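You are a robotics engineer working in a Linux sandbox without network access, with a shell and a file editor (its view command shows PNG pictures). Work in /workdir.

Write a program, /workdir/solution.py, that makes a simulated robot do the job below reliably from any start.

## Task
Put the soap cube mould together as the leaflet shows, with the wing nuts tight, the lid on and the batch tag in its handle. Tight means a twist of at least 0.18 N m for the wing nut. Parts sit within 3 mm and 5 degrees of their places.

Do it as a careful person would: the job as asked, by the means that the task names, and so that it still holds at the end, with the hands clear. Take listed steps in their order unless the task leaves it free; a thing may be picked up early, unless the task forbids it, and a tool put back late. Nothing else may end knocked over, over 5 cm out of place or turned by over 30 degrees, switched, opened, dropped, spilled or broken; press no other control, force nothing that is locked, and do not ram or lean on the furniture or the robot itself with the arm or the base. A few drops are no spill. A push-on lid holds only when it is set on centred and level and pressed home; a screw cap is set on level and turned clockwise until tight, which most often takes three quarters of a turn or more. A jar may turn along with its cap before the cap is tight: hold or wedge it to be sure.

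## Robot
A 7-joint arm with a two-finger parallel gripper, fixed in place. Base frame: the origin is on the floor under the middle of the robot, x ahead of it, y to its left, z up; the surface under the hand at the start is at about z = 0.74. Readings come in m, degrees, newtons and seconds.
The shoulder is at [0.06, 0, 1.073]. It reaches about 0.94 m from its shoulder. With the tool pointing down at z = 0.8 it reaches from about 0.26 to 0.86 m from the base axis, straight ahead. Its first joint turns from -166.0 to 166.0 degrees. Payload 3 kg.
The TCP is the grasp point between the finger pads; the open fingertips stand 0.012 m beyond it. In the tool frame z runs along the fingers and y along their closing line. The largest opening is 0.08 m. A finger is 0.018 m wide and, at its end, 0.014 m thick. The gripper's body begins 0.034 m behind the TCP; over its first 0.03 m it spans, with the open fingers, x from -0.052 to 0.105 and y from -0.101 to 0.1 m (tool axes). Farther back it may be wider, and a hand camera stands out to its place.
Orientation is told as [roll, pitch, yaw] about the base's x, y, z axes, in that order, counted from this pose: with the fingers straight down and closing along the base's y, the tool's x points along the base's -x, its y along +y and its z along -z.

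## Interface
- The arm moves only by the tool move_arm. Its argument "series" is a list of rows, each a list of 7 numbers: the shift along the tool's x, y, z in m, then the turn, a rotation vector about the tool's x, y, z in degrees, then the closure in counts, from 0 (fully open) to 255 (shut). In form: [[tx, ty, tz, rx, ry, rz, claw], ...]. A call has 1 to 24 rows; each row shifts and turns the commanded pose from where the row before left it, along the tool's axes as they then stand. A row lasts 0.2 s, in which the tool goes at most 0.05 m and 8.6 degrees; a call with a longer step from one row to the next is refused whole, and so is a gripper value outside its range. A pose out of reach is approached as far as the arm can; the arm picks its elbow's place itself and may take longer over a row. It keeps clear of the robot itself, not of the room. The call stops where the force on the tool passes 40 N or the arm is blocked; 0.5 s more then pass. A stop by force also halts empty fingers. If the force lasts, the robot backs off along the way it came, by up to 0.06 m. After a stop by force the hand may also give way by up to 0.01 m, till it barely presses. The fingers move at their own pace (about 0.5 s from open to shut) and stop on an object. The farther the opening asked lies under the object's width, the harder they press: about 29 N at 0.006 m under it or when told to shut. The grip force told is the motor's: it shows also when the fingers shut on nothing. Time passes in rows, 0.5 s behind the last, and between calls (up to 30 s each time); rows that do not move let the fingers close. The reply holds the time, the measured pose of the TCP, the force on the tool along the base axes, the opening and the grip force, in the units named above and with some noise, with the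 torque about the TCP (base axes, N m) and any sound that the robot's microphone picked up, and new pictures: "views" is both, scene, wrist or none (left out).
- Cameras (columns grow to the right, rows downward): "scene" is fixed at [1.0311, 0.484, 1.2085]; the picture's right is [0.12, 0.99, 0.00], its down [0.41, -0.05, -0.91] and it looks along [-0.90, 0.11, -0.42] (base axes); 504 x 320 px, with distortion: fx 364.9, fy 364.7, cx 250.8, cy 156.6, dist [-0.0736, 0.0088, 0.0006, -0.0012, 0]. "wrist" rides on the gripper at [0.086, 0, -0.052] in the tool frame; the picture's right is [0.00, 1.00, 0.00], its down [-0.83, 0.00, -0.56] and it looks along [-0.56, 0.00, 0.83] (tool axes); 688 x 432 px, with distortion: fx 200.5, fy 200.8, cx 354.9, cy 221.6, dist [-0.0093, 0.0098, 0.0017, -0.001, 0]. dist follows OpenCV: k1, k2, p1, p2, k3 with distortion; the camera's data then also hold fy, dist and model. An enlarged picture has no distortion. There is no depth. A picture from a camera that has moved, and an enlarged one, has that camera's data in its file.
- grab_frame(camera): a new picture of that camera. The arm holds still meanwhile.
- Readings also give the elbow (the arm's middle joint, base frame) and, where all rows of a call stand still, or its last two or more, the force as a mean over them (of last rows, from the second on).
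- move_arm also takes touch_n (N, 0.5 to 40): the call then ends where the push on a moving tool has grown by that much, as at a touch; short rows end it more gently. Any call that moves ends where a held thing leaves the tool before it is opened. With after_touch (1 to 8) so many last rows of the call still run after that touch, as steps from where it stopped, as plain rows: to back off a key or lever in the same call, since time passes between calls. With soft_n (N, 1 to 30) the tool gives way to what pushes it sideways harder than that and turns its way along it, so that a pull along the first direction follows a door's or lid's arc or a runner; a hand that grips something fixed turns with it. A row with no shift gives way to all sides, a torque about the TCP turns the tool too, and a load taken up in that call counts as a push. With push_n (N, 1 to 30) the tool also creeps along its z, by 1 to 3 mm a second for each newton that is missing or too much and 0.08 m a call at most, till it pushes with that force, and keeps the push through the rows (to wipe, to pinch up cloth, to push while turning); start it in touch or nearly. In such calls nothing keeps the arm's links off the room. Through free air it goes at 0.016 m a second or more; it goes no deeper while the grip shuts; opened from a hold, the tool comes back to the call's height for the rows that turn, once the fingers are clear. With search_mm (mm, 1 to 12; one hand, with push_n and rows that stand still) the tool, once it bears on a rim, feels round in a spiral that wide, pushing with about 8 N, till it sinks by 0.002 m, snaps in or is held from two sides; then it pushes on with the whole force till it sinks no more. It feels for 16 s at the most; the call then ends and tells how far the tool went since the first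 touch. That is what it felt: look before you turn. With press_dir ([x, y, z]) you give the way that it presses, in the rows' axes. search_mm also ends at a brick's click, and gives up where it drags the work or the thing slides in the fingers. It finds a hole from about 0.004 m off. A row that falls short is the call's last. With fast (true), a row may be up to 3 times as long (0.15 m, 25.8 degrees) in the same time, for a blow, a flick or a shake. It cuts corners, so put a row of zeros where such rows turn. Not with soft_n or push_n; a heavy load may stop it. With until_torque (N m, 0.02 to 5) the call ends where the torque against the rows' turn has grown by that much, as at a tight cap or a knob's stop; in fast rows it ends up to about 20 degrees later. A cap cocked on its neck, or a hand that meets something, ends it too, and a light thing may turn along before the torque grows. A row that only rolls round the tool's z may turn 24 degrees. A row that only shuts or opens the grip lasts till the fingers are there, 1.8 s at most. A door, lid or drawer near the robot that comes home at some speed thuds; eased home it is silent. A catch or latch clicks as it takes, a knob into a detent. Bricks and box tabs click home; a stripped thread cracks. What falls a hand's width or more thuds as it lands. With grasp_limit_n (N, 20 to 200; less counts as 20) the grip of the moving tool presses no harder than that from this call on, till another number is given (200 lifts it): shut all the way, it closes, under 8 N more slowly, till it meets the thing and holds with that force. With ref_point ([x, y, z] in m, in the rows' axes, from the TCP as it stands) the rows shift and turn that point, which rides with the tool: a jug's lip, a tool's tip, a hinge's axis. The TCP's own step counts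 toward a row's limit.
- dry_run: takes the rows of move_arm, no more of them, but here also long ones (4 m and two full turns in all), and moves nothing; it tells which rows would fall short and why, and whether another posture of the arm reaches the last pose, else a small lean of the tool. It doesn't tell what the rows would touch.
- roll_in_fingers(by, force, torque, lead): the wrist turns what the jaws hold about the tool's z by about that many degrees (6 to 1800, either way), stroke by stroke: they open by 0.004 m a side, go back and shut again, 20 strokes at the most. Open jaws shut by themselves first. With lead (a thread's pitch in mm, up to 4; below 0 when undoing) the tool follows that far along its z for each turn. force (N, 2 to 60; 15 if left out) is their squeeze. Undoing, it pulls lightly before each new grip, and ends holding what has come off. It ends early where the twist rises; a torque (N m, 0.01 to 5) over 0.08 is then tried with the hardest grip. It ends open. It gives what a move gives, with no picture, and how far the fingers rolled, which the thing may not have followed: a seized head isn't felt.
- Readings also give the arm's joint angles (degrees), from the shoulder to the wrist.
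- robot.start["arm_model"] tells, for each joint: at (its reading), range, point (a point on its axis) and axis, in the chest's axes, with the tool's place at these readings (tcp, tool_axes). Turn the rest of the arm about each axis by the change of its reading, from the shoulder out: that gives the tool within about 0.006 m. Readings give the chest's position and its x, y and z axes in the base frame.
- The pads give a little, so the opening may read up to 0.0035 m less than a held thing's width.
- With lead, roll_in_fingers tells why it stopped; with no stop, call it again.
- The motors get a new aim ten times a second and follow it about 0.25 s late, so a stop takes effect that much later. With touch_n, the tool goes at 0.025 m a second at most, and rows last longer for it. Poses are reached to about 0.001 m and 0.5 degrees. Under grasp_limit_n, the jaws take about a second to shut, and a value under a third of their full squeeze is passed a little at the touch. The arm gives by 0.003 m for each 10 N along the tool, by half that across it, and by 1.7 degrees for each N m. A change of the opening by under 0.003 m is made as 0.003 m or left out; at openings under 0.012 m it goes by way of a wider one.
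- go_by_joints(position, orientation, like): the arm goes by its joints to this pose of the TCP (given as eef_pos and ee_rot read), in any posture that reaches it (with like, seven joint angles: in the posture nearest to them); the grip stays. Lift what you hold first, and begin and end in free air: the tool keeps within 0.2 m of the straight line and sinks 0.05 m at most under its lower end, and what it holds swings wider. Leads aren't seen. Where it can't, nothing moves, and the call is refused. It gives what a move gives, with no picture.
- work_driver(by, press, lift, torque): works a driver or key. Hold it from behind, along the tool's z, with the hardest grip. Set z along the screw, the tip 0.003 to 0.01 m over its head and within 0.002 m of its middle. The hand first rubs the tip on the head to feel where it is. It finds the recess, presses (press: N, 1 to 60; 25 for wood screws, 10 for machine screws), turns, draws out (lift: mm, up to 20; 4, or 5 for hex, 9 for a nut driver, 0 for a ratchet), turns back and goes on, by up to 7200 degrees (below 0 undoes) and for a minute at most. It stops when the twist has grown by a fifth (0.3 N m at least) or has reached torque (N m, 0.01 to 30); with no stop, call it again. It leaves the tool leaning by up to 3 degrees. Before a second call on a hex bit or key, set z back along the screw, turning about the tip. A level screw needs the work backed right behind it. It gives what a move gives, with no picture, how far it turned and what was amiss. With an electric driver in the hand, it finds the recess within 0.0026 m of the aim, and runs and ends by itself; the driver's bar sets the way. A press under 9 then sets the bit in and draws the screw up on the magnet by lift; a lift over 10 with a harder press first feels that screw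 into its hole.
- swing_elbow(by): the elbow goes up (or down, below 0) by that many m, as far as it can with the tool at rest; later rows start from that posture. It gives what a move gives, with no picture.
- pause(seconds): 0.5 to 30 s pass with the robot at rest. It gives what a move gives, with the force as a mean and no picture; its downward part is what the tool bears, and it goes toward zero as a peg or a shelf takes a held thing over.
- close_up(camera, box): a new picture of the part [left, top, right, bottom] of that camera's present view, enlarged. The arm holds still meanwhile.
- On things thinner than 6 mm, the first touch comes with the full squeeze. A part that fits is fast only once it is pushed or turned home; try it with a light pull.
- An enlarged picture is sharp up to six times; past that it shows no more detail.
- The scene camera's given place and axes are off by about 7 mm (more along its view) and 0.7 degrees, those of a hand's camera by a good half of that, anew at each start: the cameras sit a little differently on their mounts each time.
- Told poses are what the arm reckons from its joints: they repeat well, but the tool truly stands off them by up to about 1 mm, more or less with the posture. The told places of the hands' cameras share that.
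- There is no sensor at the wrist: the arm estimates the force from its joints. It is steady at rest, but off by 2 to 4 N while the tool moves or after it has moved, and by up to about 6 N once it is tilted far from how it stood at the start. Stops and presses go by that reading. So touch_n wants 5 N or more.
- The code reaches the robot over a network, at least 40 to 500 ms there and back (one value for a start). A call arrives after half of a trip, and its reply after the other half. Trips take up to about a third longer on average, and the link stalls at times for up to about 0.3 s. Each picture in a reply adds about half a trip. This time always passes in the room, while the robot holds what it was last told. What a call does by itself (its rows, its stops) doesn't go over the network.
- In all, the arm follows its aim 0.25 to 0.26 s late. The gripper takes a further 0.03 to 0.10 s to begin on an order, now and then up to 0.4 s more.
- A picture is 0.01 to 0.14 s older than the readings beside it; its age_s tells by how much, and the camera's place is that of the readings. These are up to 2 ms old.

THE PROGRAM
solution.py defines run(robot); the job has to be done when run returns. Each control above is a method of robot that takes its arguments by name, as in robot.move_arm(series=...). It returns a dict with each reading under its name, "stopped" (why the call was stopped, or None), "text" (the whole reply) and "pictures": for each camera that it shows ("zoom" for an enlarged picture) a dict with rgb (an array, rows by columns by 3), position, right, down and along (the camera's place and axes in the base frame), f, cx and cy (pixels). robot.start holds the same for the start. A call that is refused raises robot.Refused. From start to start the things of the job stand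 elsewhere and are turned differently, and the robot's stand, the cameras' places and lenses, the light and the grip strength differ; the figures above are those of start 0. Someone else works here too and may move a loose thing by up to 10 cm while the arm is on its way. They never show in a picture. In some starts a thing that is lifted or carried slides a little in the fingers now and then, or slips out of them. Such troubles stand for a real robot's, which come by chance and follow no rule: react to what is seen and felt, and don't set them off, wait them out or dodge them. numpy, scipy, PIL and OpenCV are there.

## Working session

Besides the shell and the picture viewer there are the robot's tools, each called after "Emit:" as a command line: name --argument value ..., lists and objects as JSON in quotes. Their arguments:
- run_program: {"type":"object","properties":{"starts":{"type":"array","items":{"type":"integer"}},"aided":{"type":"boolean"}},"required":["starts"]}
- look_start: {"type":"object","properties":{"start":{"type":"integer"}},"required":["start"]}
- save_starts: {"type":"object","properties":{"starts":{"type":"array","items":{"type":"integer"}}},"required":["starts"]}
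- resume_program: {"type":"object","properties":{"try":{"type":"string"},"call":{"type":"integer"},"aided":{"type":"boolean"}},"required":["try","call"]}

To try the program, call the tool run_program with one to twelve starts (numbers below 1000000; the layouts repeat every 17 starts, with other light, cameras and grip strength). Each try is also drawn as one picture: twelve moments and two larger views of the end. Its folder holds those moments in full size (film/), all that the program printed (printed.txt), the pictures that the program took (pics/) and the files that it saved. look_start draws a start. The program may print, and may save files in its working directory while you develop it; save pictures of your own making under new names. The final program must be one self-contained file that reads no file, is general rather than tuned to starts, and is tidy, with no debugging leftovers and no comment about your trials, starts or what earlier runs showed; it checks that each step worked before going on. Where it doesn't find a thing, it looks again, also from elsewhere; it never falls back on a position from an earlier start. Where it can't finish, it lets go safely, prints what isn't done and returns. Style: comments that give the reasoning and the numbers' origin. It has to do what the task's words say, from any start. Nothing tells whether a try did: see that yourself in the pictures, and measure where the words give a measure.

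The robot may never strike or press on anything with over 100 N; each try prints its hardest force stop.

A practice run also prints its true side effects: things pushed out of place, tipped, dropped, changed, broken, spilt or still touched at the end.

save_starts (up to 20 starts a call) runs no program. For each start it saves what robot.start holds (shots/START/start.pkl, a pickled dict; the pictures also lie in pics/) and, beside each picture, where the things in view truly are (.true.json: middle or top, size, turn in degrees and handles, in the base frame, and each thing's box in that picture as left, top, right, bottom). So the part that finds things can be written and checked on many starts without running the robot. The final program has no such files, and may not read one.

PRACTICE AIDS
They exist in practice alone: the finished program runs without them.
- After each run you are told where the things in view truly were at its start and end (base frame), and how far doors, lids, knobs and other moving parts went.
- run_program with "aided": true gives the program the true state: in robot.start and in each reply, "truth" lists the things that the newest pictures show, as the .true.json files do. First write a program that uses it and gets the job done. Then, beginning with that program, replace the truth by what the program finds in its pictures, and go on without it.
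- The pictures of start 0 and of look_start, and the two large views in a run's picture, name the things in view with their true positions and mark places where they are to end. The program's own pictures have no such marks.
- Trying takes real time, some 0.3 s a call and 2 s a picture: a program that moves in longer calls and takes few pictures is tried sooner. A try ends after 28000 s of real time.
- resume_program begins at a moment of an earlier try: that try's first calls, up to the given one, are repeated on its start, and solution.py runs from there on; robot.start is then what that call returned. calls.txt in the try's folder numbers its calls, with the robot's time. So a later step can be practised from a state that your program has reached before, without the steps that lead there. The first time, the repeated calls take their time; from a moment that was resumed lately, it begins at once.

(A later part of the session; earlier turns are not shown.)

```bash
cd /workdir && cat src/a_head.py src/d_arm.py src/f_plan.py
```

```text
"""Puts the soap cube mould together in the order of its leaflet.

The fits between the parts are about half a millimetre, finer than the cameras' told places and the
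arm's told pose. So every part is described by its edges (sizes measured on the kit), the hand camera
is calibrated on the mould's base, and before each insertion the held part and its seat are measured
in the same picture, where those errors cancel.

Lengths are in m and angles in degrees, except in the parts' drawings, which are in mm.
A pose is a 4 x 4 matrix in the robot's base frame.
"""
import collections
import contextlib
import functools
import itertools

import cv2
import numpy as np
from scipy import ndimage
from scipy.optimize import least_squares
from scipy.spatial import ConvexHull
from scipy.spatial.transform import Rotation

MM = 0.001
TABLE = 0.74  # the height of the table, as the task gives it


# ---------------------------------------------------------------------------------------- poses

def pose(position=(0, 0, 0), rotation=None):
    matrix = np.eye(4)
    matrix[:3, 3] = position
    if rotation is not None:
        matrix[:3, :3] = rotation
    return matrix


def shift(x=0.0, y=0.0, z=0.0):
    return pose((x, y, z))


def turn(axis, degrees):
    return pose(rotation=cv2.Rodrigues(np.radians(degrees) * np.eye(3)['xyz'.index(axis)])[0])


def inv(matrix):
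    return np.linalg.inv(matrix)


def from_step(step):
    """The pose of a step: three shifts and a rotation vector in degrees."""
    return pose(step[:3], Rotation.from_rotvec(step[3:], degrees=True).as_matrix())


def to_step(matrix):
    return np.r_[matrix[:3, 3], Rotation.from_matrix(matrix[:3, :3]).as_rotvec(degrees=True)]


def apply(matrix, points):
    return np.asarray(points) @ matrix[:3, :3].T + matrix[:3, 3]


def unit(vectors):
    return vectors / (np.linalg.norm(vectors, axis=-1, keepdims=True) + 1e-12)


def wrap(degrees, period=360):
    return (degrees + period / 2) % period - period / 2


def heading(vector):
    return np.degrees(np.arctan2(vector[1], vector[0]))


def yaw_of(matrix):
    return heading(matrix[:3, 0])


def tilt_of(matrix):
    return np.degrees(np.arccos(np.clip(matrix[2, 2], -1, 1)))


def standing(position, yaw):
    return pose(position) @ turn('z', yaw)


def upright(matrix):
    return standing(matrix[:3, 3], yaw_of(matrix))


def raised(matrix, height):
    return shift(z=height) @ matrix


def distance(a, b):
    return np.linalg.norm(a[:3, 3] - b[:3, 3])


DOWN = turn('y', 180)  # the tool's axes at roll = pitch = yaw = 0



# ---------------------------------------------------------------------------------------- the arm

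class Trouble(Exception):
    """A step that didn't work."""


def tool_pose(position, yaw):
    """The tool pointing straight down; its hand camera then looks along `yaw`."""
    return standing(position, yaw) @ DOWN


def tool_yaw(tool):
    return yaw_of(tool @ DOWN)


class Arm:
    """Motion in the base frame, and the cameras' pictures as views."""
    ROW_SHIFT, ROW_TURN = 0.045, 8.0  # a little under what a row may do
    WIDEST = 0.08
    FELL_SHORT = 'a row fell short'
    # From the arm's model: shoulder to wrist at full stretch, wrist to the last axis, and along that to the TCP.
    STRETCH, WRIST_OFFSET, HAND_LENGTH = 0.7194, 0.088, 0.207
    EASY_SPARE = 0.15  # the spare reach about midway between the robot's body and full stretch
    # A held wall hangs 50 mm under the TCP and a move by joints may sink 50 mm; the studs are 97 mm high.
    TRAVEL_HEIGHT = TABLE + 0.21
    # The mast on the robot's stand, and a way for the hand that keeps 25 mm off it: behind it, then over the shoulder.
    MAST = (-0.17, 0.175)
    ROUND_MAST = ((-0.28, 0.33, 1.1), (-0.28, 0.2, 1.12), (-0.28, 0.1, 1.2), (-0.23, 0.01, 1.25), (-0.12, 0.01, 1.25),
                  (0, 0.08, 1.25), (0.1, 0.3, 1.2))

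    def __init__(self, robot):
        self.robot, self.claw, self.load = robot, 0, None
        self.barred = []  # poses to which the arm found no way
        self._read(robot.start)
        self.aim = self.tool  # the commanded pose, from which the rows count
        self.model = {name: np.array(entry) for name, entry in robot.start['arm_model'].items()
                      if name in ('at', 'range', 'point', 'axis', 'tcp', 'tool_axes')}
        self.chest = pose(robot.start['chest position'], np.array(robot.start['chest axes']).T)
        self.shoulder = apply(self.chest, self.model['point'][0])
        self.wrist_range = self.model['range'][6]
        self.lenses = robot.start['pictures']
        self.told_mount = inv(self.tool) @ told_camera(self.lenses['wrist'])
        # The hand camera in the tool's frame and the scene camera in the base frame; both are calibrated later.
        self.mount, self.room_camera = self.told_mount, told_camera(self.lenses['scene'])

    def _read(self, reply):
        self.tool = pose(reply['eef_pos'], Rotation.from_euler('xyz', reply['ee_rot'], degrees=True).as_matrix()) @ DOWN
        self.force, self.torque = np.array(reply['wrist_force']), np.array(reply['wrist_torque'])
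        self.opening, self.joints = reply['gripper_width'], np.array(reply['joint angles'])
        self.reply = reply
        stopped = reply['stopped'] or (self.FELL_SHORT if 'out of reach' in reply['text'] else None)
        if stopped:
            dbg('   stopped:', stopped[:70], self.force, self.torque, self.opening * 1e3)
            self.aim = self.tool
        return stopped

    def call(self, control, **arguments):
        try:
            return getattr(self.robot, control)(**arguments)
        except self.robot.Refused as refusal:
            raise Trouble(f'{control} was refused: {refusal}') from None

    # What the arm can reach

    def spare_reach(self, tool):
        """How far the arm is from its full stretch; below zero the pose is out of reach."""
        to_last_joint = tool[:3, 3] - self.HAND_LENGTH * tool[:3, 2] - self.shoulder
        along = to_last_joint @ tool[:3, 2]
        across = np.sqrt(to_last_joint @ to_last_joint - along ** 2)
        return self.STRETCH - np.hypot(along, across - self.WRIST_OFFSET)

    def bearing(self, point):
        return heading(point - self.shoulder)

    def wrist_angle(self, tool):
        """The last joint's angle with the elbow straight up, within the turn that centres on its range."""
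        middle = np.mean(self.wrist_range)
        return middle + wrap(self.bearing(tool[:3, 3]) - tool_yaw(tool) - middle)

    def wrist_room(self, tool):
        """Degrees that the last joint has left to its nearer stop."""
        angle = self.wrist_angle(tool)
        return min(angle - self.wrist_range[0], self.wrist_range[1] - angle)

    def tool_at(self, joints):
        model, chain = self.model, self.chest
        turns = Rotation.from_rotvec(unit(model['axis']) * (joints - model['at'])[:, None], degrees=True).as_matrix()
        for point, rotation in zip(model['point'], turns):
            chain = chain @ pose(point - rotation @ point, rotation)
        return chain @ pose(model['tcp'], model['tool_axes'].T)

    def posture(self, tool):
        """Joint angles with the elbow up that suit a pose; None if there are none.

        Under a tool that leans far the joints keep 15 degrees off their stops, and neither the elbow nor the
        forearm is turned over: between such postures the arm often has no way.
        """
        usual = np.array([self.bearing(tool[:3, 3]), 25, 0, 105, 0, 50, self.wrist_angle(tool)])
        if tilt_of(tool @ DOWN) < 28:
            return usual if self.wrist_room(tool) > 6 else None
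        low, high = (self.model['range'] + (15, -15)).T
        high[1] += 13  # at full stretch the upper arm comes down close to its stop
        low[[2, 4]], high[[2, 4]] = (-10, -75), (10, 75)
        if abs(tool[2, 1]) > 0.95:
            # Only at the table's edge does the tool lie on its side, with the forearm a quarter turned.
            usual, high[4] = np.array([usual[0] - 20, 67, 8, 87, 106, 74, -67]), 120

        def misfits(joints):
            return to_step(inv(tool) @ self.tool_at(joints)) / np.repeat((MM, 0.2), 3)

        result = least_squares(misfits, np.clip(usual, low + 1, high - 1), bounds=(low, high), max_nfev=30)
        return result.x if np.abs(result.fun).max() < 1 else None

    def reaches(self, tool):
        """The arm stops 0.6 mm short of full stretch, and a closer look can move a part by 2 mm."""
        barred = any(np.linalg.norm((tool - other)[:2, 3]) < 0.06 and abs(wrap(tool_yaw(tool) - tool_yaw(other))) < 60
                     for other in self.barred)
        return not barred and self.spare_reach(tool) > 2.5 * MM and self.posture(tool) is not None

    def within_reach(self, tool):
        """The pose, drawn in towards the shoulder as far as that is needed."""
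        inward = turn('z', self.bearing(tool[:3, 3]))[:3, 0] * -MM
        while self.spare_reach(tool) < 2 * MM:
            tool = shift(*inward) @ tool
        return tool

    def overhead(self, tool):
        """The pose at the height for travel, which is more if the hand's 0.2 m of width hang down."""
        return self.within_reach(raised(tool, max(0.0, self.TRAVEL_HEIGHT + 0.1 * abs(tool[2, 1]) - tool[2, 3])))

    # Motion

    def unhook(self):
        """The arm can begin with the mast in the hollow of its forearm, 90 mm from the wrist. No move by joints
        leads out of that. The way round is slow and ends at a touch, as the room may be close behind the stand."""
        hollow = apply(self.chest, self.model['point'][4] - 0.09 * self.model['axis'][4])
        if np.linalg.norm(hollow[:2] - self.MAST) < 0.085:
            if self.move(*(tool_pose(point, 0) for point in self.ROUND_MAST), speed=0.1, touch_n=15):
                raise Trouble('the arm did not get round its mast')

    def fly(self, target, like):
        """A move through free air, by the joints.

        The mast on the robot's stand can be in the way of the usual posture; then any will do. Where none
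        does, later plans keep off that pose.
        """
        orientation = Rotation.from_matrix((target @ DOWN)[:3, :3]).as_euler('xyz', degrees=True)
        for posture in ({'like': [float(angle) for angle in like]}, {}):
            with contextlib.suppress(Trouble):
                reply = self.call('go_by_joints', position=target[:3, 3].tolist(), orientation=orientation.tolist(), **posture)
                self.aim = target
                return self._read(reply)
        self.barred.append(target)
        raise Trouble('the arm found no way to a pose')

    def rows(self, steps, **options):
        """Runs steps that count in the tool's own frame. Returns why the arm stopped, if it did."""
        for first in range(0, len(steps), 24):
            batch = steps[first:first + 24]
            reply = self.call('move_arm', series=[[*map(float, step), self.claw] for step in batch], **options)
            for step in batch:
                self.aim = self.aim @ from_step(step)
            stopped = self._read(reply)
            if stopped:
                return stopped
        return None

    def follow(self, path, rest=0, **options):
        """One row for each pose. Rows of rest at the end let the arm settle from 0.7 mm to 0.3 mm."""
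        steps = [to_step(inv(a) @ b) for a, b in zip([self.aim, *path], path)]
        return self.rows(steps + [np.zeros(6)] * rest, **options)

    def move(self, *targets, speed=0.15, **options):
        """Straight moves from one target to the next."""
        path = [self.aim]
        for target in targets:
            start, whole = path[-1], to_step(inv(path[-1]) @ target)
            count = int(max(1, np.ceil(np.linalg.norm(whole[:3]) / min(self.ROW_SHIFT, 0.2 * speed)),
                            np.ceil(np.linalg.norm(whole[3:]) / self.ROW_TURN)))
            path += [start @ from_step(whole * (k + 1) / count) for k in range(count)]
        return self.follow(path[1:], **options)

    def roll(self, degrees, pace=23.5, rest=0, **options):
        """Turns about the tool's own axis, clockwise from above, by `pace` degrees a row at the most."""
        count = int(np.ceil(abs(degrees) / pace))
        return self.rows([np.r_[np.zeros(5), degrees / count]] * count + [np.zeros(6)] * rest, **options)

    def rise(self):
        above = self.overhead(self.aim)
        return self.move(above) if above[2, 3] > self.aim[2, 3] + 0.005 else None

    def travel(self, target, then=None):
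        """Up, across and down to a pose in free air, in a posture that suits the pose that is to follow."""
        like = self.posture(target if then is None else then)
        if like is None:
            raise Trouble('the wrist has no room for a pose')
        stopped = self.rise() or self.fly(self.overhead(target), like) or self.move(target, rest=1)
        if stopped == self.FELL_SHORT:
            self.barred.append(target)
        if stopped:
            raise Trouble(f'the arm was stopped on its way: {stopped}')

    def jaws(self, opening, **options):
        self.claw = int(np.clip(round(255 * (1 - opening / self.WIDEST)), 0, 255))
        self.rows([np.zeros(6)], **options)

    def grip(self, opening, gently=False):
        """Shuts the jaws, and keeps in mind where the load came from and how wide they were."""
        self.jaws(0, grasp_limit_n=20 if gently else 200)
        self.load = self.aim, opening

    def release(self):
        _, opening = self.load
        self.load = None
        self.jaws(opening)

    def holds(self, width, slack=0.0):
        """The pads give, so the opening may read 3.5 mm under the width."""
        return max(width - 3.5 * MM - slack, 0.5 * MM) < self.opening < width + 2 * MM + slack

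    # Pictures

    def _picture(self, name, camera, points):
        """A picture, enlarged as far as it still shows these points (six times at the most)."""
        whole = View(self.lenses[name], camera)
        pixels = np.clip(whole.project(points), 0, whole.extent)
        low, high = pixels.min(axis=0), pixels.max(axis=0)
        half = whole.extent / 2 * np.clip(np.max((high - low + 12) / whole.extent), 1 / 6, 1)
        middle = np.clip((low + high) / 2, half, whole.extent - half)
        return self.call('close_up', camera=name, box=np.r_[middle - half, middle + half].tolist())['pictures']['zoom']

    def look(self, points):
        picture = self._picture('wrist', self.tool @ self.mount, points)
        tool = told_camera(picture) @ inv(self.told_mount)
        return View(picture, tool @ self.mount, tool, self.opening)

    def look_from_room(self, points):
        return View(self._picture('scene', self.room_camera, points), self.room_camera, self.tool, self.opening)

    def viewpoint(self, point, yaw, away, lean=0.0, slant=20.0):
        """The tool's pose from which the hand camera sees a point `slant` degrees ahead of straight down."""
        tool = turn('z', yaw) @ turn('y', lean) @ DOWN
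        sight = (turn('z', yaw) @ turn('y', -slant))[:3, :3] @ (0, 0, -away)
        return self.within_reach(shift(*(point - sight - tool[:3, :3] @ self.mount[:3, 3])) @ tool)


# ------------------------------------------------------------------------------- seats and grasps

BOTH_WAYS = (np.eye(4), turn('z', 180))


class Seat:
    """Where a part belongs on the base (mm, degrees), the kind of part that guides it there, and the
    height at which it meets that guide. A part without grooves may go in either way round."""

    def __init__(self, shape, position, yaw, guide, entry, either_way=False):
        self.shape, self.guide, self.entry = shape, guide, (entry - position[2]) * MM
        self.place = standing(np.array(position) * MM, yaw)
        # The studs have a ledge 12 mm under their tips. At `past` a part has passed all that can catch it.
        self.ledge = self.entry - 0.012 if shape in (LONG_WALL, BAR) else np.inf
        self.past = self.entry - (0.017 if guide is BASE else 0.008)
        self.ways = BOTH_WAYS if either_way else BOTH_WAYS[:1]
        self.ends = np.outer((-0.5, 0.5), (shape.size[0], 0, 0))

    def height_of(self, place):
        """How far the higher end of a part at this place in the base's frame is over the seat."""
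        return apply(inv(self.place) @ place, self.ends)[:, 2].max()


LID_LEVEL = LINER + DIVIDER_HEIGHT  # its ribs rest on the dividers
# The leaflet's steps. Of a pair the far one goes first. The short walls aim 0.3 mm inward, at the lead-in.
WALLS_AND_DIVIDERS = [
    *(Seat(LONG_WALL, (0, side * STUD_Y, 0), 90 - 90 * side, BASE, STUD_TOP) for side in (1, -1)),
    *(Seat(SHORT_WALL, (side * (END_GROOVE_X - 0.3), 0, 0), -90 * side, LONG_WALL, WALL_HEIGHT) for side in (1, -1)),
    *(Seat(LONG_DIVIDER, (0, y, LINER), 0, SHORT_WALL, WALL_HEIGHT, True) for y in CROSS_Y[::-1]),
    *(Seat(SHORT_DIVIDER, (x, 0, LINER), 90, LONG_WALL, WALL_HEIGHT, True) for x in CROSS_X)]
BARS = [Seat(BAR, (side * STUD_X, 0, WALL_HEIGHT), 90, BASE, STUD_TOP, True) for side in (1, -1)]
NUTS = [Seat(NUT, (i * STUD_X, j * STUD_Y, WALL_HEIGHT + BAR_HEIGHT), 0, BASE, STUD_TOP)
        for i, j in ((1, 1), (-1, -1), (-1, 1), (1, -1))]
LID_AND_TAG = [Seat(LID, (0, 0, LID_LEVEL), 0, BASE, WALL_HEIGHT + BAR_HEIGHT, True),
               Seat(TAG, (0, 0, LID_LEVEL + LID_HEIGHT - SLOT_DEPTH), 0, LID, LID_LEVEL + LID_HEIGHT, True)]

# How a part is held (mm): the width between the pads, the TCP's height over the part's foot, how far off the middle
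# the grasp may be, how much higher, and by how many degrees rolled over.
Hold = collections.namedtuple('Hold', 'width height along highers rolls', defaults=((0, 4), range(-18, 19, 2)))
# The pads lie 14 to 18 mm deep. A bar is thinner, so the fingers go past its foot where there is room.
HOLDS = {LONG_WALL: Hold(20, 45, 30), SHORT_WALL: Hold(11.7, 46, 45), LONG_DIVIDER: Hold(3, 42, 80),
         SHORT_DIVIDER: Hold(3, 42, 40), LID: Hold(19, 30, 30), TAG: Hold(2.2, 48, 20),
         BAR: Hold(35.8, 6.8, 60, (0, 3.5, 7, 8.2, 9.5, 11), (0,))}
RACK_LEAN = 12  # the slots are 5.7 mm wide and 12 mm deep


class Grasp:
    """The tool on a part: `along` it from its middle, the camera at one end or the other, pitched about
    the closing line. For more reach it may come rolled over; the part then lines up with the pads.
    For more room under the hand it may grip `higher` than is usual."""

    def __init__(self, hold, along, end, pitch, roll, higher):
        self.along, self.end, self.pitch, self.roll = along * MM, end, pitch, roll
        self.width, self.height = hold.width * MM, (hold.height + higher) * MM
        self.opening = self.width + 11 * MM
        self.awkwardness = (along / 40) ** 2 + (pitch / 9) ** 2 + (roll / 3) ** 2 + higher
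        self.flat = hold.width > hold.height

    @property
    def tool(self):
        """The tool in the frame of the part that it holds."""
        return shift(self.along, 0, self.height) @ turn('y', self.pitch) @ turn('z', self.end) @ DOWN

    def at(self, part):
        """The tool's pose for taking the part."""
        if self.flat:
            # Rolled over, the hand goes deeper, till its upper finger is down at the part too.
            return part.place @ turn('x', self.roll) @ shift(z=-self.width / 2 * np.sin(np.radians(abs(self.roll)))) @ self.tool
        # A plate in its rack leans with the tool, about the middle of the slot.
        lean = np.clip(self.roll, -RACK_LEAN, RACK_LEAN) if part.shape in RACKS and not part.fallen else 0
        leaning = part.place @ shift(z=4 * MM) @ turn('x', lean) @ shift(z=self.height - 4 * MM)
        return leaning @ turn('x', self.roll - lean) @ shift(z=-self.height) @ self.tool


@functools.lru_cache
def grasps_for(hold):
    grid = itertools.product(np.linspace(-1, 1, 11) * hold.along, (0, 180), range(-28, 29, 4), hold.rolls, hold.highers)
    return [Grasp(hold, *choice) for choice in grid]


def hand_clear(tool, opening, parts, margin=1.5 * MM):
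    """Whether the hand keeps off these parts; the wrist too, if the hand leans enough to bring that down."""
    hand = Part(draw_hand(round(opening / MM)), tool)
    near = (part for part in parts if distance(part.place, tool) < 0.16 + part.shape.radii[2])
    return (all(hand.gap_to([part]) > margin for part in near)
            and (not 28 < tilt_of(tool @ DOWN) < 70 or Part(WRIST, tool).gap_to(parts) > 0))


def grasps_on(arm, part, hold, around):
    """The grasps on a part that the arm reaches with the hand clear of the parts around, the plainest first."""
    # With the camera at one end the last joint may be near its stop, which leaves it no room to go on.
    cramped = {end: max(0, 30 - arm.wrist_room(part.place @ turn('z', end) @ DOWN)) for end in (0, 180)}
    for grasp in sorted(grasps_for(hold), key=lambda grasp: grasp.awkwardness + cramped[grasp.end] / 5):
        tool = grasp.at(part)
        if arm.spare_reach(tool) > 0 and all(hand_clear(tool, *jaws) for jaws in ((grasp.opening, around), (grasp.width, around, MM))) and arm.reaches(tool):
            yield grasp


def plan(arm, part, hold, target, ways, entry, around):
    """The plainest grasp that also serves at the target, with the way round that the part goes there; or None."""
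    # Of two ways round, the one with the smaller swing keeps the part's ends off the surroundings.
    ways = sorted(ways, key=lambda way: abs(wrap(yaw_of(target @ way) - yaw_of(part.place))))
    for grasp, way in ((grasp, way) for grasp in grasps_on(arm, part, hold, around) for way in ways):
        tool = target @ way @ grasp.tool
        if arm.reaches(tool) and arm.reaches(raised(tool, entry + 5 * MM)) and hand_clear(tool, grasp.opening, around, MM):
            return grasp, way
    return None


# All the quarter turns of a box, except those that only swap its sides.
QUARTER_TURNS = [pose(rotation=matrix) for matrix in Rotation.create_group('O').as_matrix().round() if matrix[:, 1].sum() > 0]


def boxes_of(part):
    """The part as a plain box that stands on one of its lower faces and fits between the jaws, the most level first.

    Yields the quarter turn from the part's axes to the box's, the box, and how to hold it.
    """
    middle = part.place @ part.shape.middle
    for quarter in sorted(QUARTER_TURNS, key=lambda quarter: -(middle @ quarter)[2, 2]):
        length, width, height = np.abs(part.shape.size / MM @ quarter[:3, :3])
        if (middle @ quarter)[2, 2] < 0.5:
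            return
        if part.shape is LID and np.array_equal(quarter, np.eye(4)):
            yield quarter, part, HOLDS[LID]
        elif width < 60:
            box = Part(draw_plain(part.shape.name, (length, width, height)), middle @ quarter @ shift(z=-height / 2 * MM), fallen=True)
            # The fingers are planned to end 2.3 mm over its foot, and feel their way on. Any higher over a plate's
            # edge, one may ride up on it and wedge. Rolled by 16 degrees, the other edge is at the pad's upper end.
            highers = (0,) if height < 5 else (0, 1.5, 3)
            yield quarter, box, Hold(width, max(height - 3, 14.6), max(length / 2 - 12, 0), highers, range(-16, 17, 2))


def levelled(box, grounds, obstacles):
    """The box laid level on the lowest of these grounds that has room for it; None if it would have to climb."""
    middle = box.middle()
    lying = (Part(box.shape, standing((*middle[:2], level), yaw_of(box.place)), fallen=True)
             for level in grounds if level < middle[2] + 0.005)
    return next((box for box in lying if box.gap_to(obstacles) > -0.7 * MM), None)


def is_borne(box, obstacles):
    """Whether a level box has something under it at least 3 mm to each side of its middle."""
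    foot = np.array(list(itertools.product(np.linspace(-0.5, 0.5, 45), np.linspace(-0.5, 0.5, 23), [0]))) * box.shape.size
    borne = foot[np.min([other.gaps(apply(raised(box.place, -1.5 * MM), foot)) for other in obstacles], axis=0) < 0]
    return all(np.any(borne @ turn('z', way)[:3, 0] > 3 * MM) for way in range(0, 360, 15))
```

```bash
cd /workdir && cat src/g_bench.py src/z_run.py; cat dev/dv.py | head -90; ls runs | tail -12
```

```text
# ------------------------------------------------------------------------------ keeping track of things

KIT = {LONG_WALL: 2, LID: 1, BAR: 2, TAG: 1, SHORT_DIVIDER: 4, SHORT_WALL: 2, LONG_DIVIDER: 2, NUT: 4}
DROPPED_IN = [shape for shape in KIT if shape is not NUT]
# The kit is laid out along the base, mostly in front of it. The search takes in the table's whole length.
FIELD_MIDDLE, FIELD = shift(y=-0.05), (0.66, 0.32)


def levels_of(shape):
    """Where a part may stand, over the mat. A bar lies on its rests or on the other bar; anything may be off the mat."""
    return (REST_HEIGHT, REST_HEIGHT + BAR_HEIGHT * MM, 0, -MAT_THICKNESS) if shape is BAR else (0, -MAT_THICKNESS)


class Bench:
    """What is known of the things on the table, and the looks that keep that up to date."""

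    def __init__(self, arm):
        self.arm, self.base, self.mat = arm, None, None
        self.white = np.full(3, 160.0)  # a usual white, until the liner has been seen
        self.loose = []  # parts on the table, in the robot's frame
        self.built = []  # parts in the mould, in the base's frame
        self.fixtures = []  # the table, the mat, and the racks and rests on it
        self.snags = []  # where the fingers have met something
        self.table, self.ground, self.rounds = None, None, 0

    def mould(self, base=None):
        base = self.base if base is None else base
        return [Part(BASE, base), *(Part(part.shape, base @ part.place) for part in self.built)]

    def outline(self):
        return apply(self.base, BASE.corners())

    def around(self, part=None):
        return [other for other in self.loose if other is not part] + self.mould()

    def obstacles(self):
        return self.fixtures + self.snags + self.around()

    def look_down(self, point, yaw, away=0.36):
        """A wide view from straight above a point, or none if the arm can't get there."""
        arm = self.arm
        try:
            arm.travel(arm.viewpoint(point, yaw, away, lean=20, slant=0))
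        except Trouble:
            return []
        corners = [(i * 0.7 * away, j * 1.1 * away, 0) for i in (-1, 1) for j in (-1, 1)]
        return [arm.look(apply(standing(point, yaw), corners))]

    def find_base(self):
        """The scene camera says roughly where the base is; failing that, the hand camera goes round."""
        arm = self.arm
        level = TABLE + MAT_THICKNESS + BASE_HEIGHT * MM
        in_reach = shift(*arm.shoulder[:2], level)
        bearings = arm.bearing(arm.tool[:3, 3]) + np.array([0, 40, -40, 80, -80])
        overviews = (view for bearing in bearings
                     for view in self.look_down(apply(in_reach @ turn('z', bearing), (0.6, 0, 0)), bearing, 0.42))
        for overview in itertools.chain([View(arm.lenses['scene'], arm.room_camera)], overviews):
            for guess in itertools.islice(LevelMap([overview], in_reach, (0.9, 0.9)).guesses(BASE, self.white, 0.2), 2):
                views = self.look_down(guess[:3, 3], arm.bearing(guess[:3, 3])) or [overview]
                for place in itertools.islice(LevelMap(views, guess, (0.25, 0.25)).guesses(BASE, self.white, 0.2), 1):
                    fit = fit_part(Part(BASE, place), views, (0.01, 0.01, 0.01, 1, 1, 2), (0.008, 0.008, 0.012, 0, 0, 2))
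                    dbg('base', guess[:3, 3] * 1e3, yaw_of(guess), fit.place[:3, 3] * 1e3, yaw_of(fit.place), fit.support)
                    if fit.support > 0.6:
                        # Both ways round are alike; its y is taken to point away from the robot.
                        across = arm.bearing(place[:3, 3]) - 90
                        self.base = standing(fit.place[:3, 3], across + wrap(yaw_of(fit.place) - across, 180))
                        return
        raise Trouble('the base was not found')

    def calibrate(self):
        """Six views of the base, turned and leaning against each other, show how the hand camera sits."""
        arm, views = self.arm, []
        for yaw, lean, slant in ((0, 0, 20), (0, 20, 0), (90, -20, 42), (90, 0, 20), (180, 20, 0), (180, 0, 20)):
            with contextlib.suppress(Trouble):
                arm.travel(arm.viewpoint(self.base[:3, 3], yaw_of(self.base) + yaw, 0.26, lean, slant))
                views.append(arm.look(self.outline()))
        base, arm.mount = calibrate(views, self.base, arm.mount)
        self.base = upright(base)
        self.mat = raised(self.base, -BASE_HEIGHT * MM)
        liner = apply(self.base, np.outer(np.linspace(-0.08, 0.08, 21), (1, 0, 0)))
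        self.white = np.median([view.sample(view.project(liner)[None]) for view in views], axis=(0, 1, 2))
        view = arm.look_from_room(apply(self.base, 1.3 * BASE.corners()))
        spread = (0.01, 0.01, 0.01, 0.7, 0.7, 0.7)
        fit = fit_part(Part(BASE, self.base), [view], spread, (0.025, 0.025, 0.02, 0, 0, 0))
        fit = fit_part(Part(BASE, fit.place), [view], spread, (0.004, 0.004, 0.004, 0, 0, 1.5))
        dbg('room camera', mmdeg(to_step(inv(self.base) @ fit.place)), fit.support, self.white)
        if fit.support > 0.4:
            arm.room_camera = self.base @ inv(fit.place) @ arm.room_camera

    def find_mould(self):
        """Finds the mould again, which someone may have pushed. It is known by its long walls, if it has any."""
        views = next(filter(None, (self.look_down(self.base[:3, 3], yaw_of(self.base) + yaw, 0.4) for yaw in (90, 45, 135))), [])
        marks = [part for part in self.built if part.shape is LONG_WALL] or [Part(BASE, np.eye(4))]
        chart = LevelMap(views, raised(self.base, TOP_FACES[marks[0].shape][0] * MM), (0.32, 0.28))
        guesses = [place @ way @ inv(mark.place) for place in itertools.islice(chart.guesses(marks[0].shape, self.white), 3)
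                   for way in BOTH_WAYS for mark in marks]
        fits = [Fit(views, [Freedom(self.mould(base), (0.005, 0.005, 0.001, 0.15, 0.15, 2), (0.008, 0.008, 0, 0, 0, 2))])
                for base in [self.base, *guesses] if abs(wrap(yaw_of(base) - yaw_of(self.base))) < 90]
        best = max(fits, key=lambda fit: fit.support)
        dbg('  mould again', mmdeg(to_step(inv(self.base) @ best.place)), [round(fit.support, 2) for fit in fits])
        if best.support < 0.4:
            raise Trouble('the mould was not found again')
        self.base = standing((*best.place[:2, 3], self.base[2, 3]), yaw_of(best.place))

    def look_round(self):
        """A row of views along the table. Every other round is taken from between and beyond the last one's places."""
        self.rounds += 1
        xs, y = ((-0.36, -0.18, 0, 0.18, 0.36), -0.07) if self.rounds % 2 else ((-0.42, -0.27, -0.09, 0.09, 0.27, 0.45), -0.11)
        return [view for x in xs for view in self.look_down(apply(self.mat, (x, y, 0)), yaw_of(self.mat) + 90)]

    def missing(self, shape):
        return KIT[shape] - sum(part.shape is shape for part in self.built + self.loose)

    def on_table(self, point, margin=0.0):
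        """Whether a point lies on the table and before the leaflet, which stands 70 mm behind the base."""
        x, y, _ = apply(inv(self.mat), point)
        return min(0.62 - abs(x), 0.16 - y, apply(inv(self.table.place), point)[1]) > margin

    def find_standing(self, shape, views):
        for level in levels_of(shape):
            yield from find_parts(shape, views, raised(self.mat @ FIELD_MIDDLE, level), FIELD, self.white, self.around())

    def first_survey(self):
        """Finds the parts as they were laid out, and with them their racks and rests."""
        views = self.look_round()
        mat, self.table = find_mat_and_table(views, self.mat @ FIELD_MIDDLE, FIELD, self.white)
        self.fixtures = [mat, self.table]
        for shape in DROPPED_IN:
            for part in itertools.islice(self.find_standing(shape, views), KIT[shape]):
                self.loose.append(part)
                foot = raised(part.place, self.mat[2, 3] - part.place[2, 3])
                if shape in RACKS:
                    self.fixtures.append(Part(RACKS[shape], foot))
                elif shape is BAR:
                    self.fixtures += [Part(BAR_REST, foot @ shift(x)) for x in (-0.04, 0.04)]
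        dbg('survey', len(views), 'views, missing', [shape.name for shape in KIT if self.missing(shape)])
        if any(map(self.missing, DROPPED_IN)):
            self.survey()

    def survey(self, with_nuts=False):
        """Checks the known parts and searches for the others. Nuts are only looked for once they are wanted."""
        views = []
        for _ in range(2):
            views += self.look_round()
            self.loose = [part for part in self.loose if part.shape is not NUT and (
                part.fallen or fit_standing(part, nearest_views(views, part.place, 2), self.around(part)).support > 0.5)]
            for shape in filter(self.missing, DROPPED_IN):
                self.search(shape, views)
            if with_nuts:
                self.search_nuts(views)
            dbg('survey', len(views), 'views, missing', [shape.name for shape in KIT if self.missing(shape)])
            if not any(map(self.missing, KIT if with_nuts else DROPPED_IN)):
                return

    def search(self, shape, views):
        """Looks closely wherever a missing part may be: where one seems to stand, where there is most of its
        colour, and at the mould, on whose walls a wall's colour doesn't show."""
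        stands = [part.middle() for part in itertools.islice(self.find_standing(shape, views), self.missing(shape))]
        coloured = (apply(place, shape.middle[:3, 3]) for place in Silhouettes(shape, views, self.white, self.around()).places())
        seen, doubtful = [], []
        for spot in [*stands, *itertools.islice(coloured, 12), self.base[:3, 3]]:
            if self.missing(shape) and self.on_table(spot) and all(np.linalg.norm((spot - other)[:2]) > 0.06 for other in seen):
                seen.append(spot)
                part, support = self.measure(shape, spot)
                # A true fit finds 0.7 of the edges or more, unless other things cover much; a false one finds up to 0.6.
                if support > 0.68:
                    self.loose.append(part)
                elif support > 0.55:
                    doubtful.append((support, part))
        if doubtful and self.missing(shape):
            self.loose.append(max(doubtful, key=lambda entry: entry[0])[1])

    def measure(self, shape, spot):
        """The part near a spot, however it lies, and the support that views from three sides give it."""
        arm, views = self.arm, []
        arm.jaws(arm.WIDEST)
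        for side, lean, slant in ((-60, 0, 28), (0, 15, 5), (60, 0, 28)):
            with contextlib.suppress(Trouble):
                arm.travel(arm.viewpoint(spot, arm.bearing(spot) + side, 0.3, lean, slant))
                views.append(arm.look(spot + 0.15 * np.r_[np.eye(3)[:2], -np.eye(3)[:2]]))
        if len(views) < 2:
            return None, 0
        self.follow_mat(views)
        # Seen edge on, a plate that stands shows little colour. The leaflet shows much of every part's.
        stands = (part.place for part in self.find_standing(shape, views) if np.linalg.norm(part.middle() - spot) < 0.1)
        lies = (box for box in Silhouettes(shape, views, self.white, self.around()).places() if self.on_table(Part(shape, box).middle()))
        boxes = [*itertools.islice(stands, 1), *itertools.islice(lies, 4)]
        if not boxes:
            return None, 0
        fit = fit_fallen(shape, boxes, views, self.white, self.around())
        sunk = min(0, Part(shape, fit.place).gap_to(self.fixtures[:2]))
        part, support = Part(shape, raised(fit.place, -sunk), fallen=True), fit.support
        # Where it stands on its foot, or a plate in its rack, a fit that knows this is the finer one.
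        level = self.mat[2, 3] + min(levels_of(shape), key=lambda level: abs(self.mat[2, 3] + level - part.place[2, 3]))
        racked = any(rack.shape is RACKS.get(shape) and distance(rack.place, part.place) < 0.012 for rack in self.fixtures)
        if tilt_of(part.place) < 5 and abs(level - part.place[2, 3]) < 0.004 and (racked or shape not in RACKS):
            fit = fit_standing(Part(shape, standing((*part.place[:2, 3], level), yaw_of(part.place))), views, self.around())
            if fit.support > support - 0.07:
                part, support = Part(shape, upright(fit.place)), max(fit.support, support)
        dbg('  measured', shape.name, 'near', spot * 1e3, 'at', part.middle() * 1e3, 'tilt', tilt_of(part.place), 'yaw', yaw_of(part.place), 'fallen', part.fallen, support)
        return part, support

    def follow_mat(self, views):
        """The mat can slide with all that is on it, which its racks show."""
        racks = [part for part in self.fixtures if part.shape in RACKS.values()]
        if racks:
            slide = Freedom(racks, (0.004, 0.004, 0, 0, 0, 0.7), (0.01, 0.01, 0, 0, 0, 1.5))
            if Fit(views, [slide], self.around()).support > 0.4:
                dbg('  mat', mmdeg(slide.step))
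                self.mat = slide.motion @ self.mat
                for part in self.fixtures + self.loose:
                    part.place = part.place if part is self.table else slide.motion @ part.place

    def grounds(self):
        """The heights of all that a part may lie on: table, mat, rests, racks, base, dividers, walls and bars."""
        on_base = BASE_HEIGHT + np.array([LINER, LINER + DIVIDER_HEIGHT, WALL_HEIGHT, WALL_HEIGHT + BAR_HEIGHT])
        return self.mat[2, 3] + np.r_[-MAT_THICKNESS, 0, REST_HEIGHT, RACK_HEIGHT, on_base * MM]

    def search_nuts(self, views):
        self.ground = Ground(views, self.mat @ FIELD_MIDDLE, FIELD, self.white, self.around())
        spots = list(filter(self.on_table, self.ground.spots))[:7]
        dbg('spots', *[apply(inv(self.base), spot)[:2].round(3) * 1e3 for spot in spots])
        spots = (spot for spot in spots if not any(part.stands_over(spot, 0.008) for part in self.loose))
        for nut in itertools.islice(filter(None, map(self.measure_nut, spots)), self.missing(NUT)):
            self.loose.append(nut)

    def measure_nut(self, spot, levels=None):
        """The nut at this spot, from two views 40 degrees apart; None if there is none."""
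        arm, views = self.arm, []
        for side in (-45, 45):
            arm.travel(arm.viewpoint(spot, arm.bearing(spot) + side, 0.28, slant=28))
            views.append(arm.look(spot + 0.035 * np.r_[np.eye(3), -np.eye(3)]))
        if levels is None:
            levels = self.mat[2, 3] - np.array([1, 0.5, 0]) * MAT_THICKNESS
        fit = fit_nut(views, spot, levels, self.around())
        dbg('  nut', fit.place[:3, 3] * 1e3, 'tilt', tilt_of(fit.place), 'xtilt', np.degrees(np.arcsin(fit.place[2, 0])), 'yaw', yaw_of(fit.place), 'low', apply(fit.place, NUT_HULL)[:, 2].min() * 1e3, fit.support)
        return Part(NUT, fit.place) if fit.support > 0.6 else None

    def look_at_mould(self, part):
        """Both cameras on the mould and one more part; each sees well across the other's line of sight."""
        points = np.concatenate([self.outline(), part.corners()])
        return [self.arm.look(points), self.arm.look_from_room(points)]

    def fit_mould(self, views, freedom, least):
        """Fits the mould and one more part together, so that the cameras' errors cancel between them."""
        mould = self.mould()
        freedoms = [Freedom(mould, (0.003, 0.003, 0.001, 0.15, 0.15, 1), (0.004, 0.004, 0, 0, 0, 1))]
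        freedoms += [Freedom(mould + freedom.parts, (0.001, 0.001, 0.001, 0.15, 0.15, 0.15), view=view) for view in views[1:]]
        # Built parts have some 0.6 mm of play.
        freedoms += [Freedom([part], (0.3 * MM, 0.3 * MM, 0, 0, 0, 0.12)) for part in mould[1:]]
        fit = Fit(views, [*freedoms, freedom])
        dbg('  mould', mmdeg(freedoms[0].step), fit.support_of(mould), '| part', mmdeg(freedom.step), fit.support_of(freedom.parts), fit.found(freedom.parts)[1])
        if fit.support_of(mould) < least:
            raise Trouble('the mould is not where it was')
        return fit

    def see(self, views, guesses, least=0.35):
        """The base and one more part as the hand camera sees them, and that part's support.

        The first guess at the part is the usual one; another is only believed where it explains clearly more edges.
        What is found of the mould is kept, except for its height and level, which are calibrated.
        """
        best, merit, support = None, 0, 0
        for count, guess in enumerate(guesses):
            if count > 1 and support > 0.65:
                break
            fit = self.fit_mould(views, guess, least)
            if best is None or fit.merit_of(guess.parts) > 1.1 * merit + 1.3:
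                best, merit, support = fit, fit.merit_of(guess.parts), fit.support_of(guess.parts)
        base = best.place
        for part, seen in zip(self.built, best.parts[1:]):
            part.place = inv(base) @ best.place_of(seen)
        self.base = standing((*base[:2, 3], self.base[2, 3]), yaw_of(base))
        return base, best.place_of(best.parts[-1]), support

    def bring(self, shape, in_hand, place):
        """Brings a held part to this place in the base's frame, wherever the mould is by now, and sees both."""
        arm = self.arm
        arm.travel(arm.within_reach(self.base @ place @ inv(in_hand)))
        # In its place the mould shows 0.8 of its edges or more, until the lid is on; shifted along itself, up to 0.7.
        with contextlib.suppress(Trouble):
            return self.see_in_hand(shape, in_hand, least=0.4 if shape in (LID, TAG) else 0.75)
        self.find_mould()
        arm.travel(arm.within_reach(self.base @ place @ inv(in_hand)))
        return self.see_in_hand(shape, in_hand)

    def see_in_hand(self, shape, in_hand, least=0.35):
        """The base as the hand camera sees it, and the held part's pose in the tool's frame; it may have slid."""
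        views = self.look_at_mould(Part(shape, self.arm.tool @ in_hand))
        tool = views[0].tool
        gripped = Freedom([Part(shape, tool @ in_hand)], (0.7 * MM, 0.7 * MM, 0.7 * MM, 0.5, 0.4, 0.5), pivot=tool)
        slid = [Freedom([Part(shape, tool @ turn('y', swivel) @ in_hand)], (0.006, 0.7 * MM, 0.006, 0.5, 5, 0.5),
                        (0.01, 0, 0.01, 0, 8, 0), tool) for swivel in (0, 14, -14, 28, -28)]
        base, place, support = self.see(views, [gripped, *slid], least)
        if support < 0.45:
            raise Trouble(f'the {shape.name} is not seen in the hand')
        return base, inv(tool) @ place

    def see_in_seat(self, seat):
        """The part in a seat, in the base's frame; None if the seat is empty. It may be home, or hang in its guides."""
        target = self.base @ self.target(seat)
        seated = Freedom([Part(seat.shape, target)], (MM, MM, MM, 0.7, 0.7, 0.5))
        swivel = np.degrees(0.012 / seat.shape.size[0])
        hanging = [Freedom([Part(seat.shape, raised(target, height))], (MM, MM, 0.006, 0.7, swivel, 0.5), (0, 0, 0.006, 0, swivel, 0))
                   for height in np.arange(0.004, seat.entry, 0.012)]
        base, place, support = self.see(self.look_at_mould(seated.parts[0]), [seated, *hanging])
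        dbg('  in seat', mmdeg(to_step(inv(base @ seat.place) @ place)), support)
        # The edges of other parts give an empty seat a support of up to 0.45, and of up to 0.6 over it.
        home = seat.height_of(inv(base) @ place) < 0.003
        return Part(seat.shape, inv(base) @ place) if support > (0.55 if home else 0.66) else None

    def target(self, seat):
        """The seat on the base, with each of its ends carried along by the guide that is nearest to it."""
        guides = [part for part in self.built if part.shape is seat.guide]
        if not guides:
            return seat.place
        ends = apply(seat.place, seat.ends)
        for end in ends:
            guide = min(guides, key=lambda part: np.linalg.norm(part.seat[:3, 3] - end))
            end[:] = apply(guide.place @ inv(guide.seat), end)
        return standing((*ends.mean(axis=0)[:2], seat.place[2, 3]), heading(ends[1] - ends[0]))


# ------------------------------------------------------------------------------------------- the job

TRIES = 8  # at one seat, each after a new look at everything


def let_go(arm):
    """Puts what the hand holds back where it came from, and takes the hand up."""
    if arm.load is not None:
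        taken_at, _ = arm.load
        if arm.opening > 0.5 * MM:
            with contextlib.suppress(Trouble):
                arm.travel(arm.within_reach(raised(taken_at, 0.025)), taken_at)
                arm.move(raised(taken_at, -0.003), speed=0.02, touch_n=8)
        arm.release()
    if arm.aim[2, 3] < TABLE + 0.12:
        arm.move(arm.within_reach(arm.aim @ shift(z=-0.025)), speed=0.06)
    arm.rise()


def work(arm, bench, todo):
    builder, nut_fitter = Builder(arm, bench), NutFitter(arm, bench)
    failures = 0
    while todo:
        seat = todo[0]
        dbg(save_state(arm, bench, todo))
        try:
            if failures:
                let_go(arm)
                bench.find_mould()
            (nut_fitter if seat.shape is NUT else builder).put_in(seat, again=failures > 0)
        except Trouble as trouble:
            failures += 1
            if failures >= TRIES:
                raise
            print(f'{trouble}; looking again')
        else:
            failures = 0
            arm.barred.clear()
            bench.snags.clear()
            todo.pop(0)


def run(robot):
    arm = Arm(robot)
    bench = Bench(arm)
    todo = [*WALLS_AND_DIVIDERS, *BARS, *NUTS, *LID_AND_TAG]
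    try:
        arm.unhook()
        bench.find_base()
        bench.calibrate()
        bench.first_survey()
        work(arm, bench, todo)
    except Exception as trouble:  # whatever it is, the hand still has to let go safely
        dbg(_tb.format_exc()[-900:] if not isinstance(trouble, Trouble) else '')
        print(f'Stopped: {trouble}. Not done: {", ".join(seat.shape.name for seat in todo)}.')
    with contextlib.suppress(Trouble):
        let_go(arm)
import sys,pickle,glob,json,time,os
for f in sorted(glob.glob('/workdir/src/*.py')): exec(compile(open(f).read(),f,'exec'))
from PIL import Image, ImageDraw
np.set_printoptions(precision=2,suppress=True,linewidth=170)
MT=pose((.086,-.0016,-.0518),Rotation.from_matrix(np.array([[0,1,0],[-.827,0,-.5622],[-.5622,0,.827]]).T).as_matrix())
def overlay(view,things,others=(),scale=2,crop=False,hand=False,gain=1.):
    im=cv2.resize(np.clip(view.rgb*gain,0,255).astype(np.uint8),None,fx=scale,fy=scale,interpolation=cv2.INTER_CUBIC)
    if hand and len(view.hand):
        u,v=np.meshgrid(np.arange(0,view.extent[0],4),np.arange(0,view.extent[1],4)); uv=np.c_[u.ravel(),v.ravel()]
        P=apply(view.camera,np.c_[(uv-view.centre)/view.focal,np.ones(len(uv))])
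        for q in uv[view.hidden(P,view.hand)]: cv2.circle(im,tuple(int(a) for a in (q+.5)*scale),1,(255,0,255),-1)
    e=Edges(view,things,others,.001) if things else None
    if e is not None and len(e.points):
        g,w=e.match(np.zeros(len(e.points)),np.hypot(1,.4*MM/e.pixel_size))
        for p,n,ww in zip(e.pixels,e.normals,w):
            t=np.array([n[1],-n[0]])*2.5/scale; a=((p-t+.5)*scale-.5)*16; b=((p+t+.5)*scale-.5)*16
            cv2.line(im,tuple(int(x) for x in a),tuple(int(x) for x in b),(0,255,0) if ww>.5 else (255,255,0) if ww>.15 else (255,0,0),1,cv2.LINE_AA,4)
        if crop:
            lo=np.maximum((e.pixels.min(0)-15)*scale,0).astype(int); hi=((e.pixels.max(0)+15)*scale).astype(int); im=im[lo[1]:hi[1],lo[0]:hi[0]]
    return im
def sheet(ims,out='/workdir/m1.png',width=1500,labels=None):
    x=y=h=0; pos=[]
    for i in ims:
        if x+i.shape[1]>width and x>0: x=0;y+=h+3;h=0
        pos.append((x,y)); x+=i.shape[1]+3; h=max(h,i.shape[0])
    W=Image.new('RGB',(max(p[0]+i.shape[1] for p,i in zip(pos,ims)),y+h)); d=ImageDraw.Draw(W)
    for k,(p,i) in enumerate(zip(pos,ims)):
        W.paste(Image.fromarray(np.ascontiguousarray(i).astype(np.uint8)),p)
        if labels: d.text((p[0]+2,p[1]+2),str(labels[k]),fill=(255,255,0))
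    W.save(out)
def mmdeg(step): return np.array(step)*[1e3,1e3,1e3,1,1,1]
def dbg(*a): print(*a)
def load(run,idx):
    "picture dict of call idx in a run folder"
    f=glob.glob(f'/workdir/runs/{run}/pics/{idx:03d}_*.json')[-1]; d=json.load(open(f)); d['rgb']=np.array(Image.open(f[:-5]+'.png').convert('RGB')); return d
def zooms(run): return [int(os.path.basename(f)[:3]) for f in sorted(glob.glob(f'/workdir/runs/{run}/pics/*_zoom.json'))]
def pics(run): return [int(os.path.basename(f)[:3]) for f in sorted(glob.glob(f'/workdir/runs/{run}/pics/*.json'))]
SHN={s.name:s for s in (BASE,LONG_WALL,SHORT_WALL,LONG_DIVIDER,SHORT_DIVIDER,BAR,LID,TAG,NUT)}
def rundir(run): return sorted(glob.glob(f'/workdir/runs/{run}*'))[0]
def nth(run,k):
    f=sorted(glob.glob(rundir(run)+'/pics/*_zoom.json'),key=lambda f:int(os.path.basename(f).split('_')[0]))[k]; d=json.load(open(f)); d['rgb']=np.array(Image.open(f[:-5]+'.png').convert('RGB')); return d
def fits(run): return pickle.load(open(rundir(run)+'/fits.pkl','rb'))
def refit(run,k):
    "views, freedoms, others of a recorded fit"
    f=fits(run)[k]; P=[Part(SHN[n],p) for n,p in f['parts']]; V=[View(nth(run,o),c,t,op) for o,c,t,op in f['views']]
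    return V,[Freedom([P[i] for i in idx],sp,se,pv,None if v is None else V[v]) for idx,sp,se,pv,v,_ in f['freedoms']],[Part(SHN[n],p) for n,p in f['others']]
def show_fit(fit,scale=1.5,gain=1.2,crop=False):
    return [overlay(v,[Part(p.shape,fit.place_of(p,v)) for p in fit.parts],fit.others,scale=scale,gain=gain,crop=crop) for v in fit.views]
SURVEY={s:(f'013_start{s}' if s in (1,2,5,6,7) else f'014_start{s}') for s in range(17)}
def survey(s):
    run=SURVEY[s]; d=pickle.load(open(rundir(run)+'/survey.pkl','rb'))
    d['views']=[View(nth(run,o),c,t,op) for o,t,c,op in d['views']]; return d
SH={'long mould wall':LONG_WALL,'short mould wall':SHORT_WALL,'long divider':LONG_DIVIDER,'short divider':SHORT_DIVIDER,'clamp bar':BAR,'mould lid':LID,'batch tag':TAG,'wing nut':NUT}
def true_parts(s):
    th={}
    for t in survey_truth(s): th[(t['name'],tuple(t['centre']))]=t
    for c in ('scene','wrist'):
        for t in json.load(open(f'/workdir/shots/{s}/pics/000_{c}.true.json'))['things']: th[(t['name'],tuple(t['centre']))]=t
    out=[]
    for t in th.values():
        if t['name'] in SH:
            sh=SH[t['name']]; p=Part(sh,standing(np.array(t['centre'])-(0,0,sh.size[2]/2),t['yaw']-(90 if sh is BAR else 0))); p.t=t
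            if not any(q.shape is sh and distance(q.place,p.place)<.003 for q in out): out.append(p)
    return out
def survey_truth(s): return pickle.load(open(rundir(SURVEY[s])+'/survey.pkl','rb'))['truth']
class _R: pass
def restore(run,call):
    "arm, bench (as saved at that call) and the call log"
    d=rundir(run); L=pickle.load(open(d+'/rec.pkl','rb')); r=_R(); r.start=L[0][2]
    for p,sh in zip(('wrist','scene'),((432,688,3),(320,504,3))): r.start['pictures'][p]['rgb']=np.zeros(sh)
    arm=Arm(r); s=pickle.loads(pickle.load(open(d+'/states.pkl','rb'))[call]); arm.mount,arm.room_camera=s['mount'],s['room']
    bench=Bench(arm); bench.base=s['base']; bench.mat=raised(s['base'],-.02); bench.white=s['white']; bench.built=[Part(SHN[n],p,q) for n,p,q in s['built']]; bench.loose=[Part(SHN[n],p) for n,p in s['loose']]
    return arm,bench,L
def views_of(run,arm,L,a,b,camera='wrist'):
    out=[]; w=.08
    for i,(n,k,r) in enumerate(L[:b+1]):
        w=r.get('gripper_width',w)
        if i>=a and n=='close_up' and k['camera']==camera:
            p=nth(run,r['pictures']['zoom']['ordinal'])
            if camera=='wrist': t=told_camera(p)@inv(arm.told_mount); out.append(View(p,t@arm.mount,t,w))
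            else: out.append(View(p,arm.room_camera))
    return out

def add_fixtures(run,arm,bench,L):
    S=pickle.load(open(rundir(run)+'/states.pkl','rb')); k=min(S); s=pickle.loads(S[k]); V=views_of(run,arm,L,0,k)
    if len(V)>40 or not s['built']==[]: pass
    V=[v for v in V if abs(tilt_of(v.tool@DOWN)-20)<1 and v.eye[2]>1.09][-5:] if not s['built'] else V
    floor=raised(s['base'],-.02); bench.mat=floor
    mat,bench.table=find_mat_and_table(V,floor@FIELD_MIDDLE,FIELD,bench.white); bench.fixtures=[mat,bench.table]
    for n,p in s['loose']:
054_start108
054_start97
054_start98
054_start99
055_start0
055_start11
055_start15
055_start3
055_start4
055_start5
055_start8
055_start9
```

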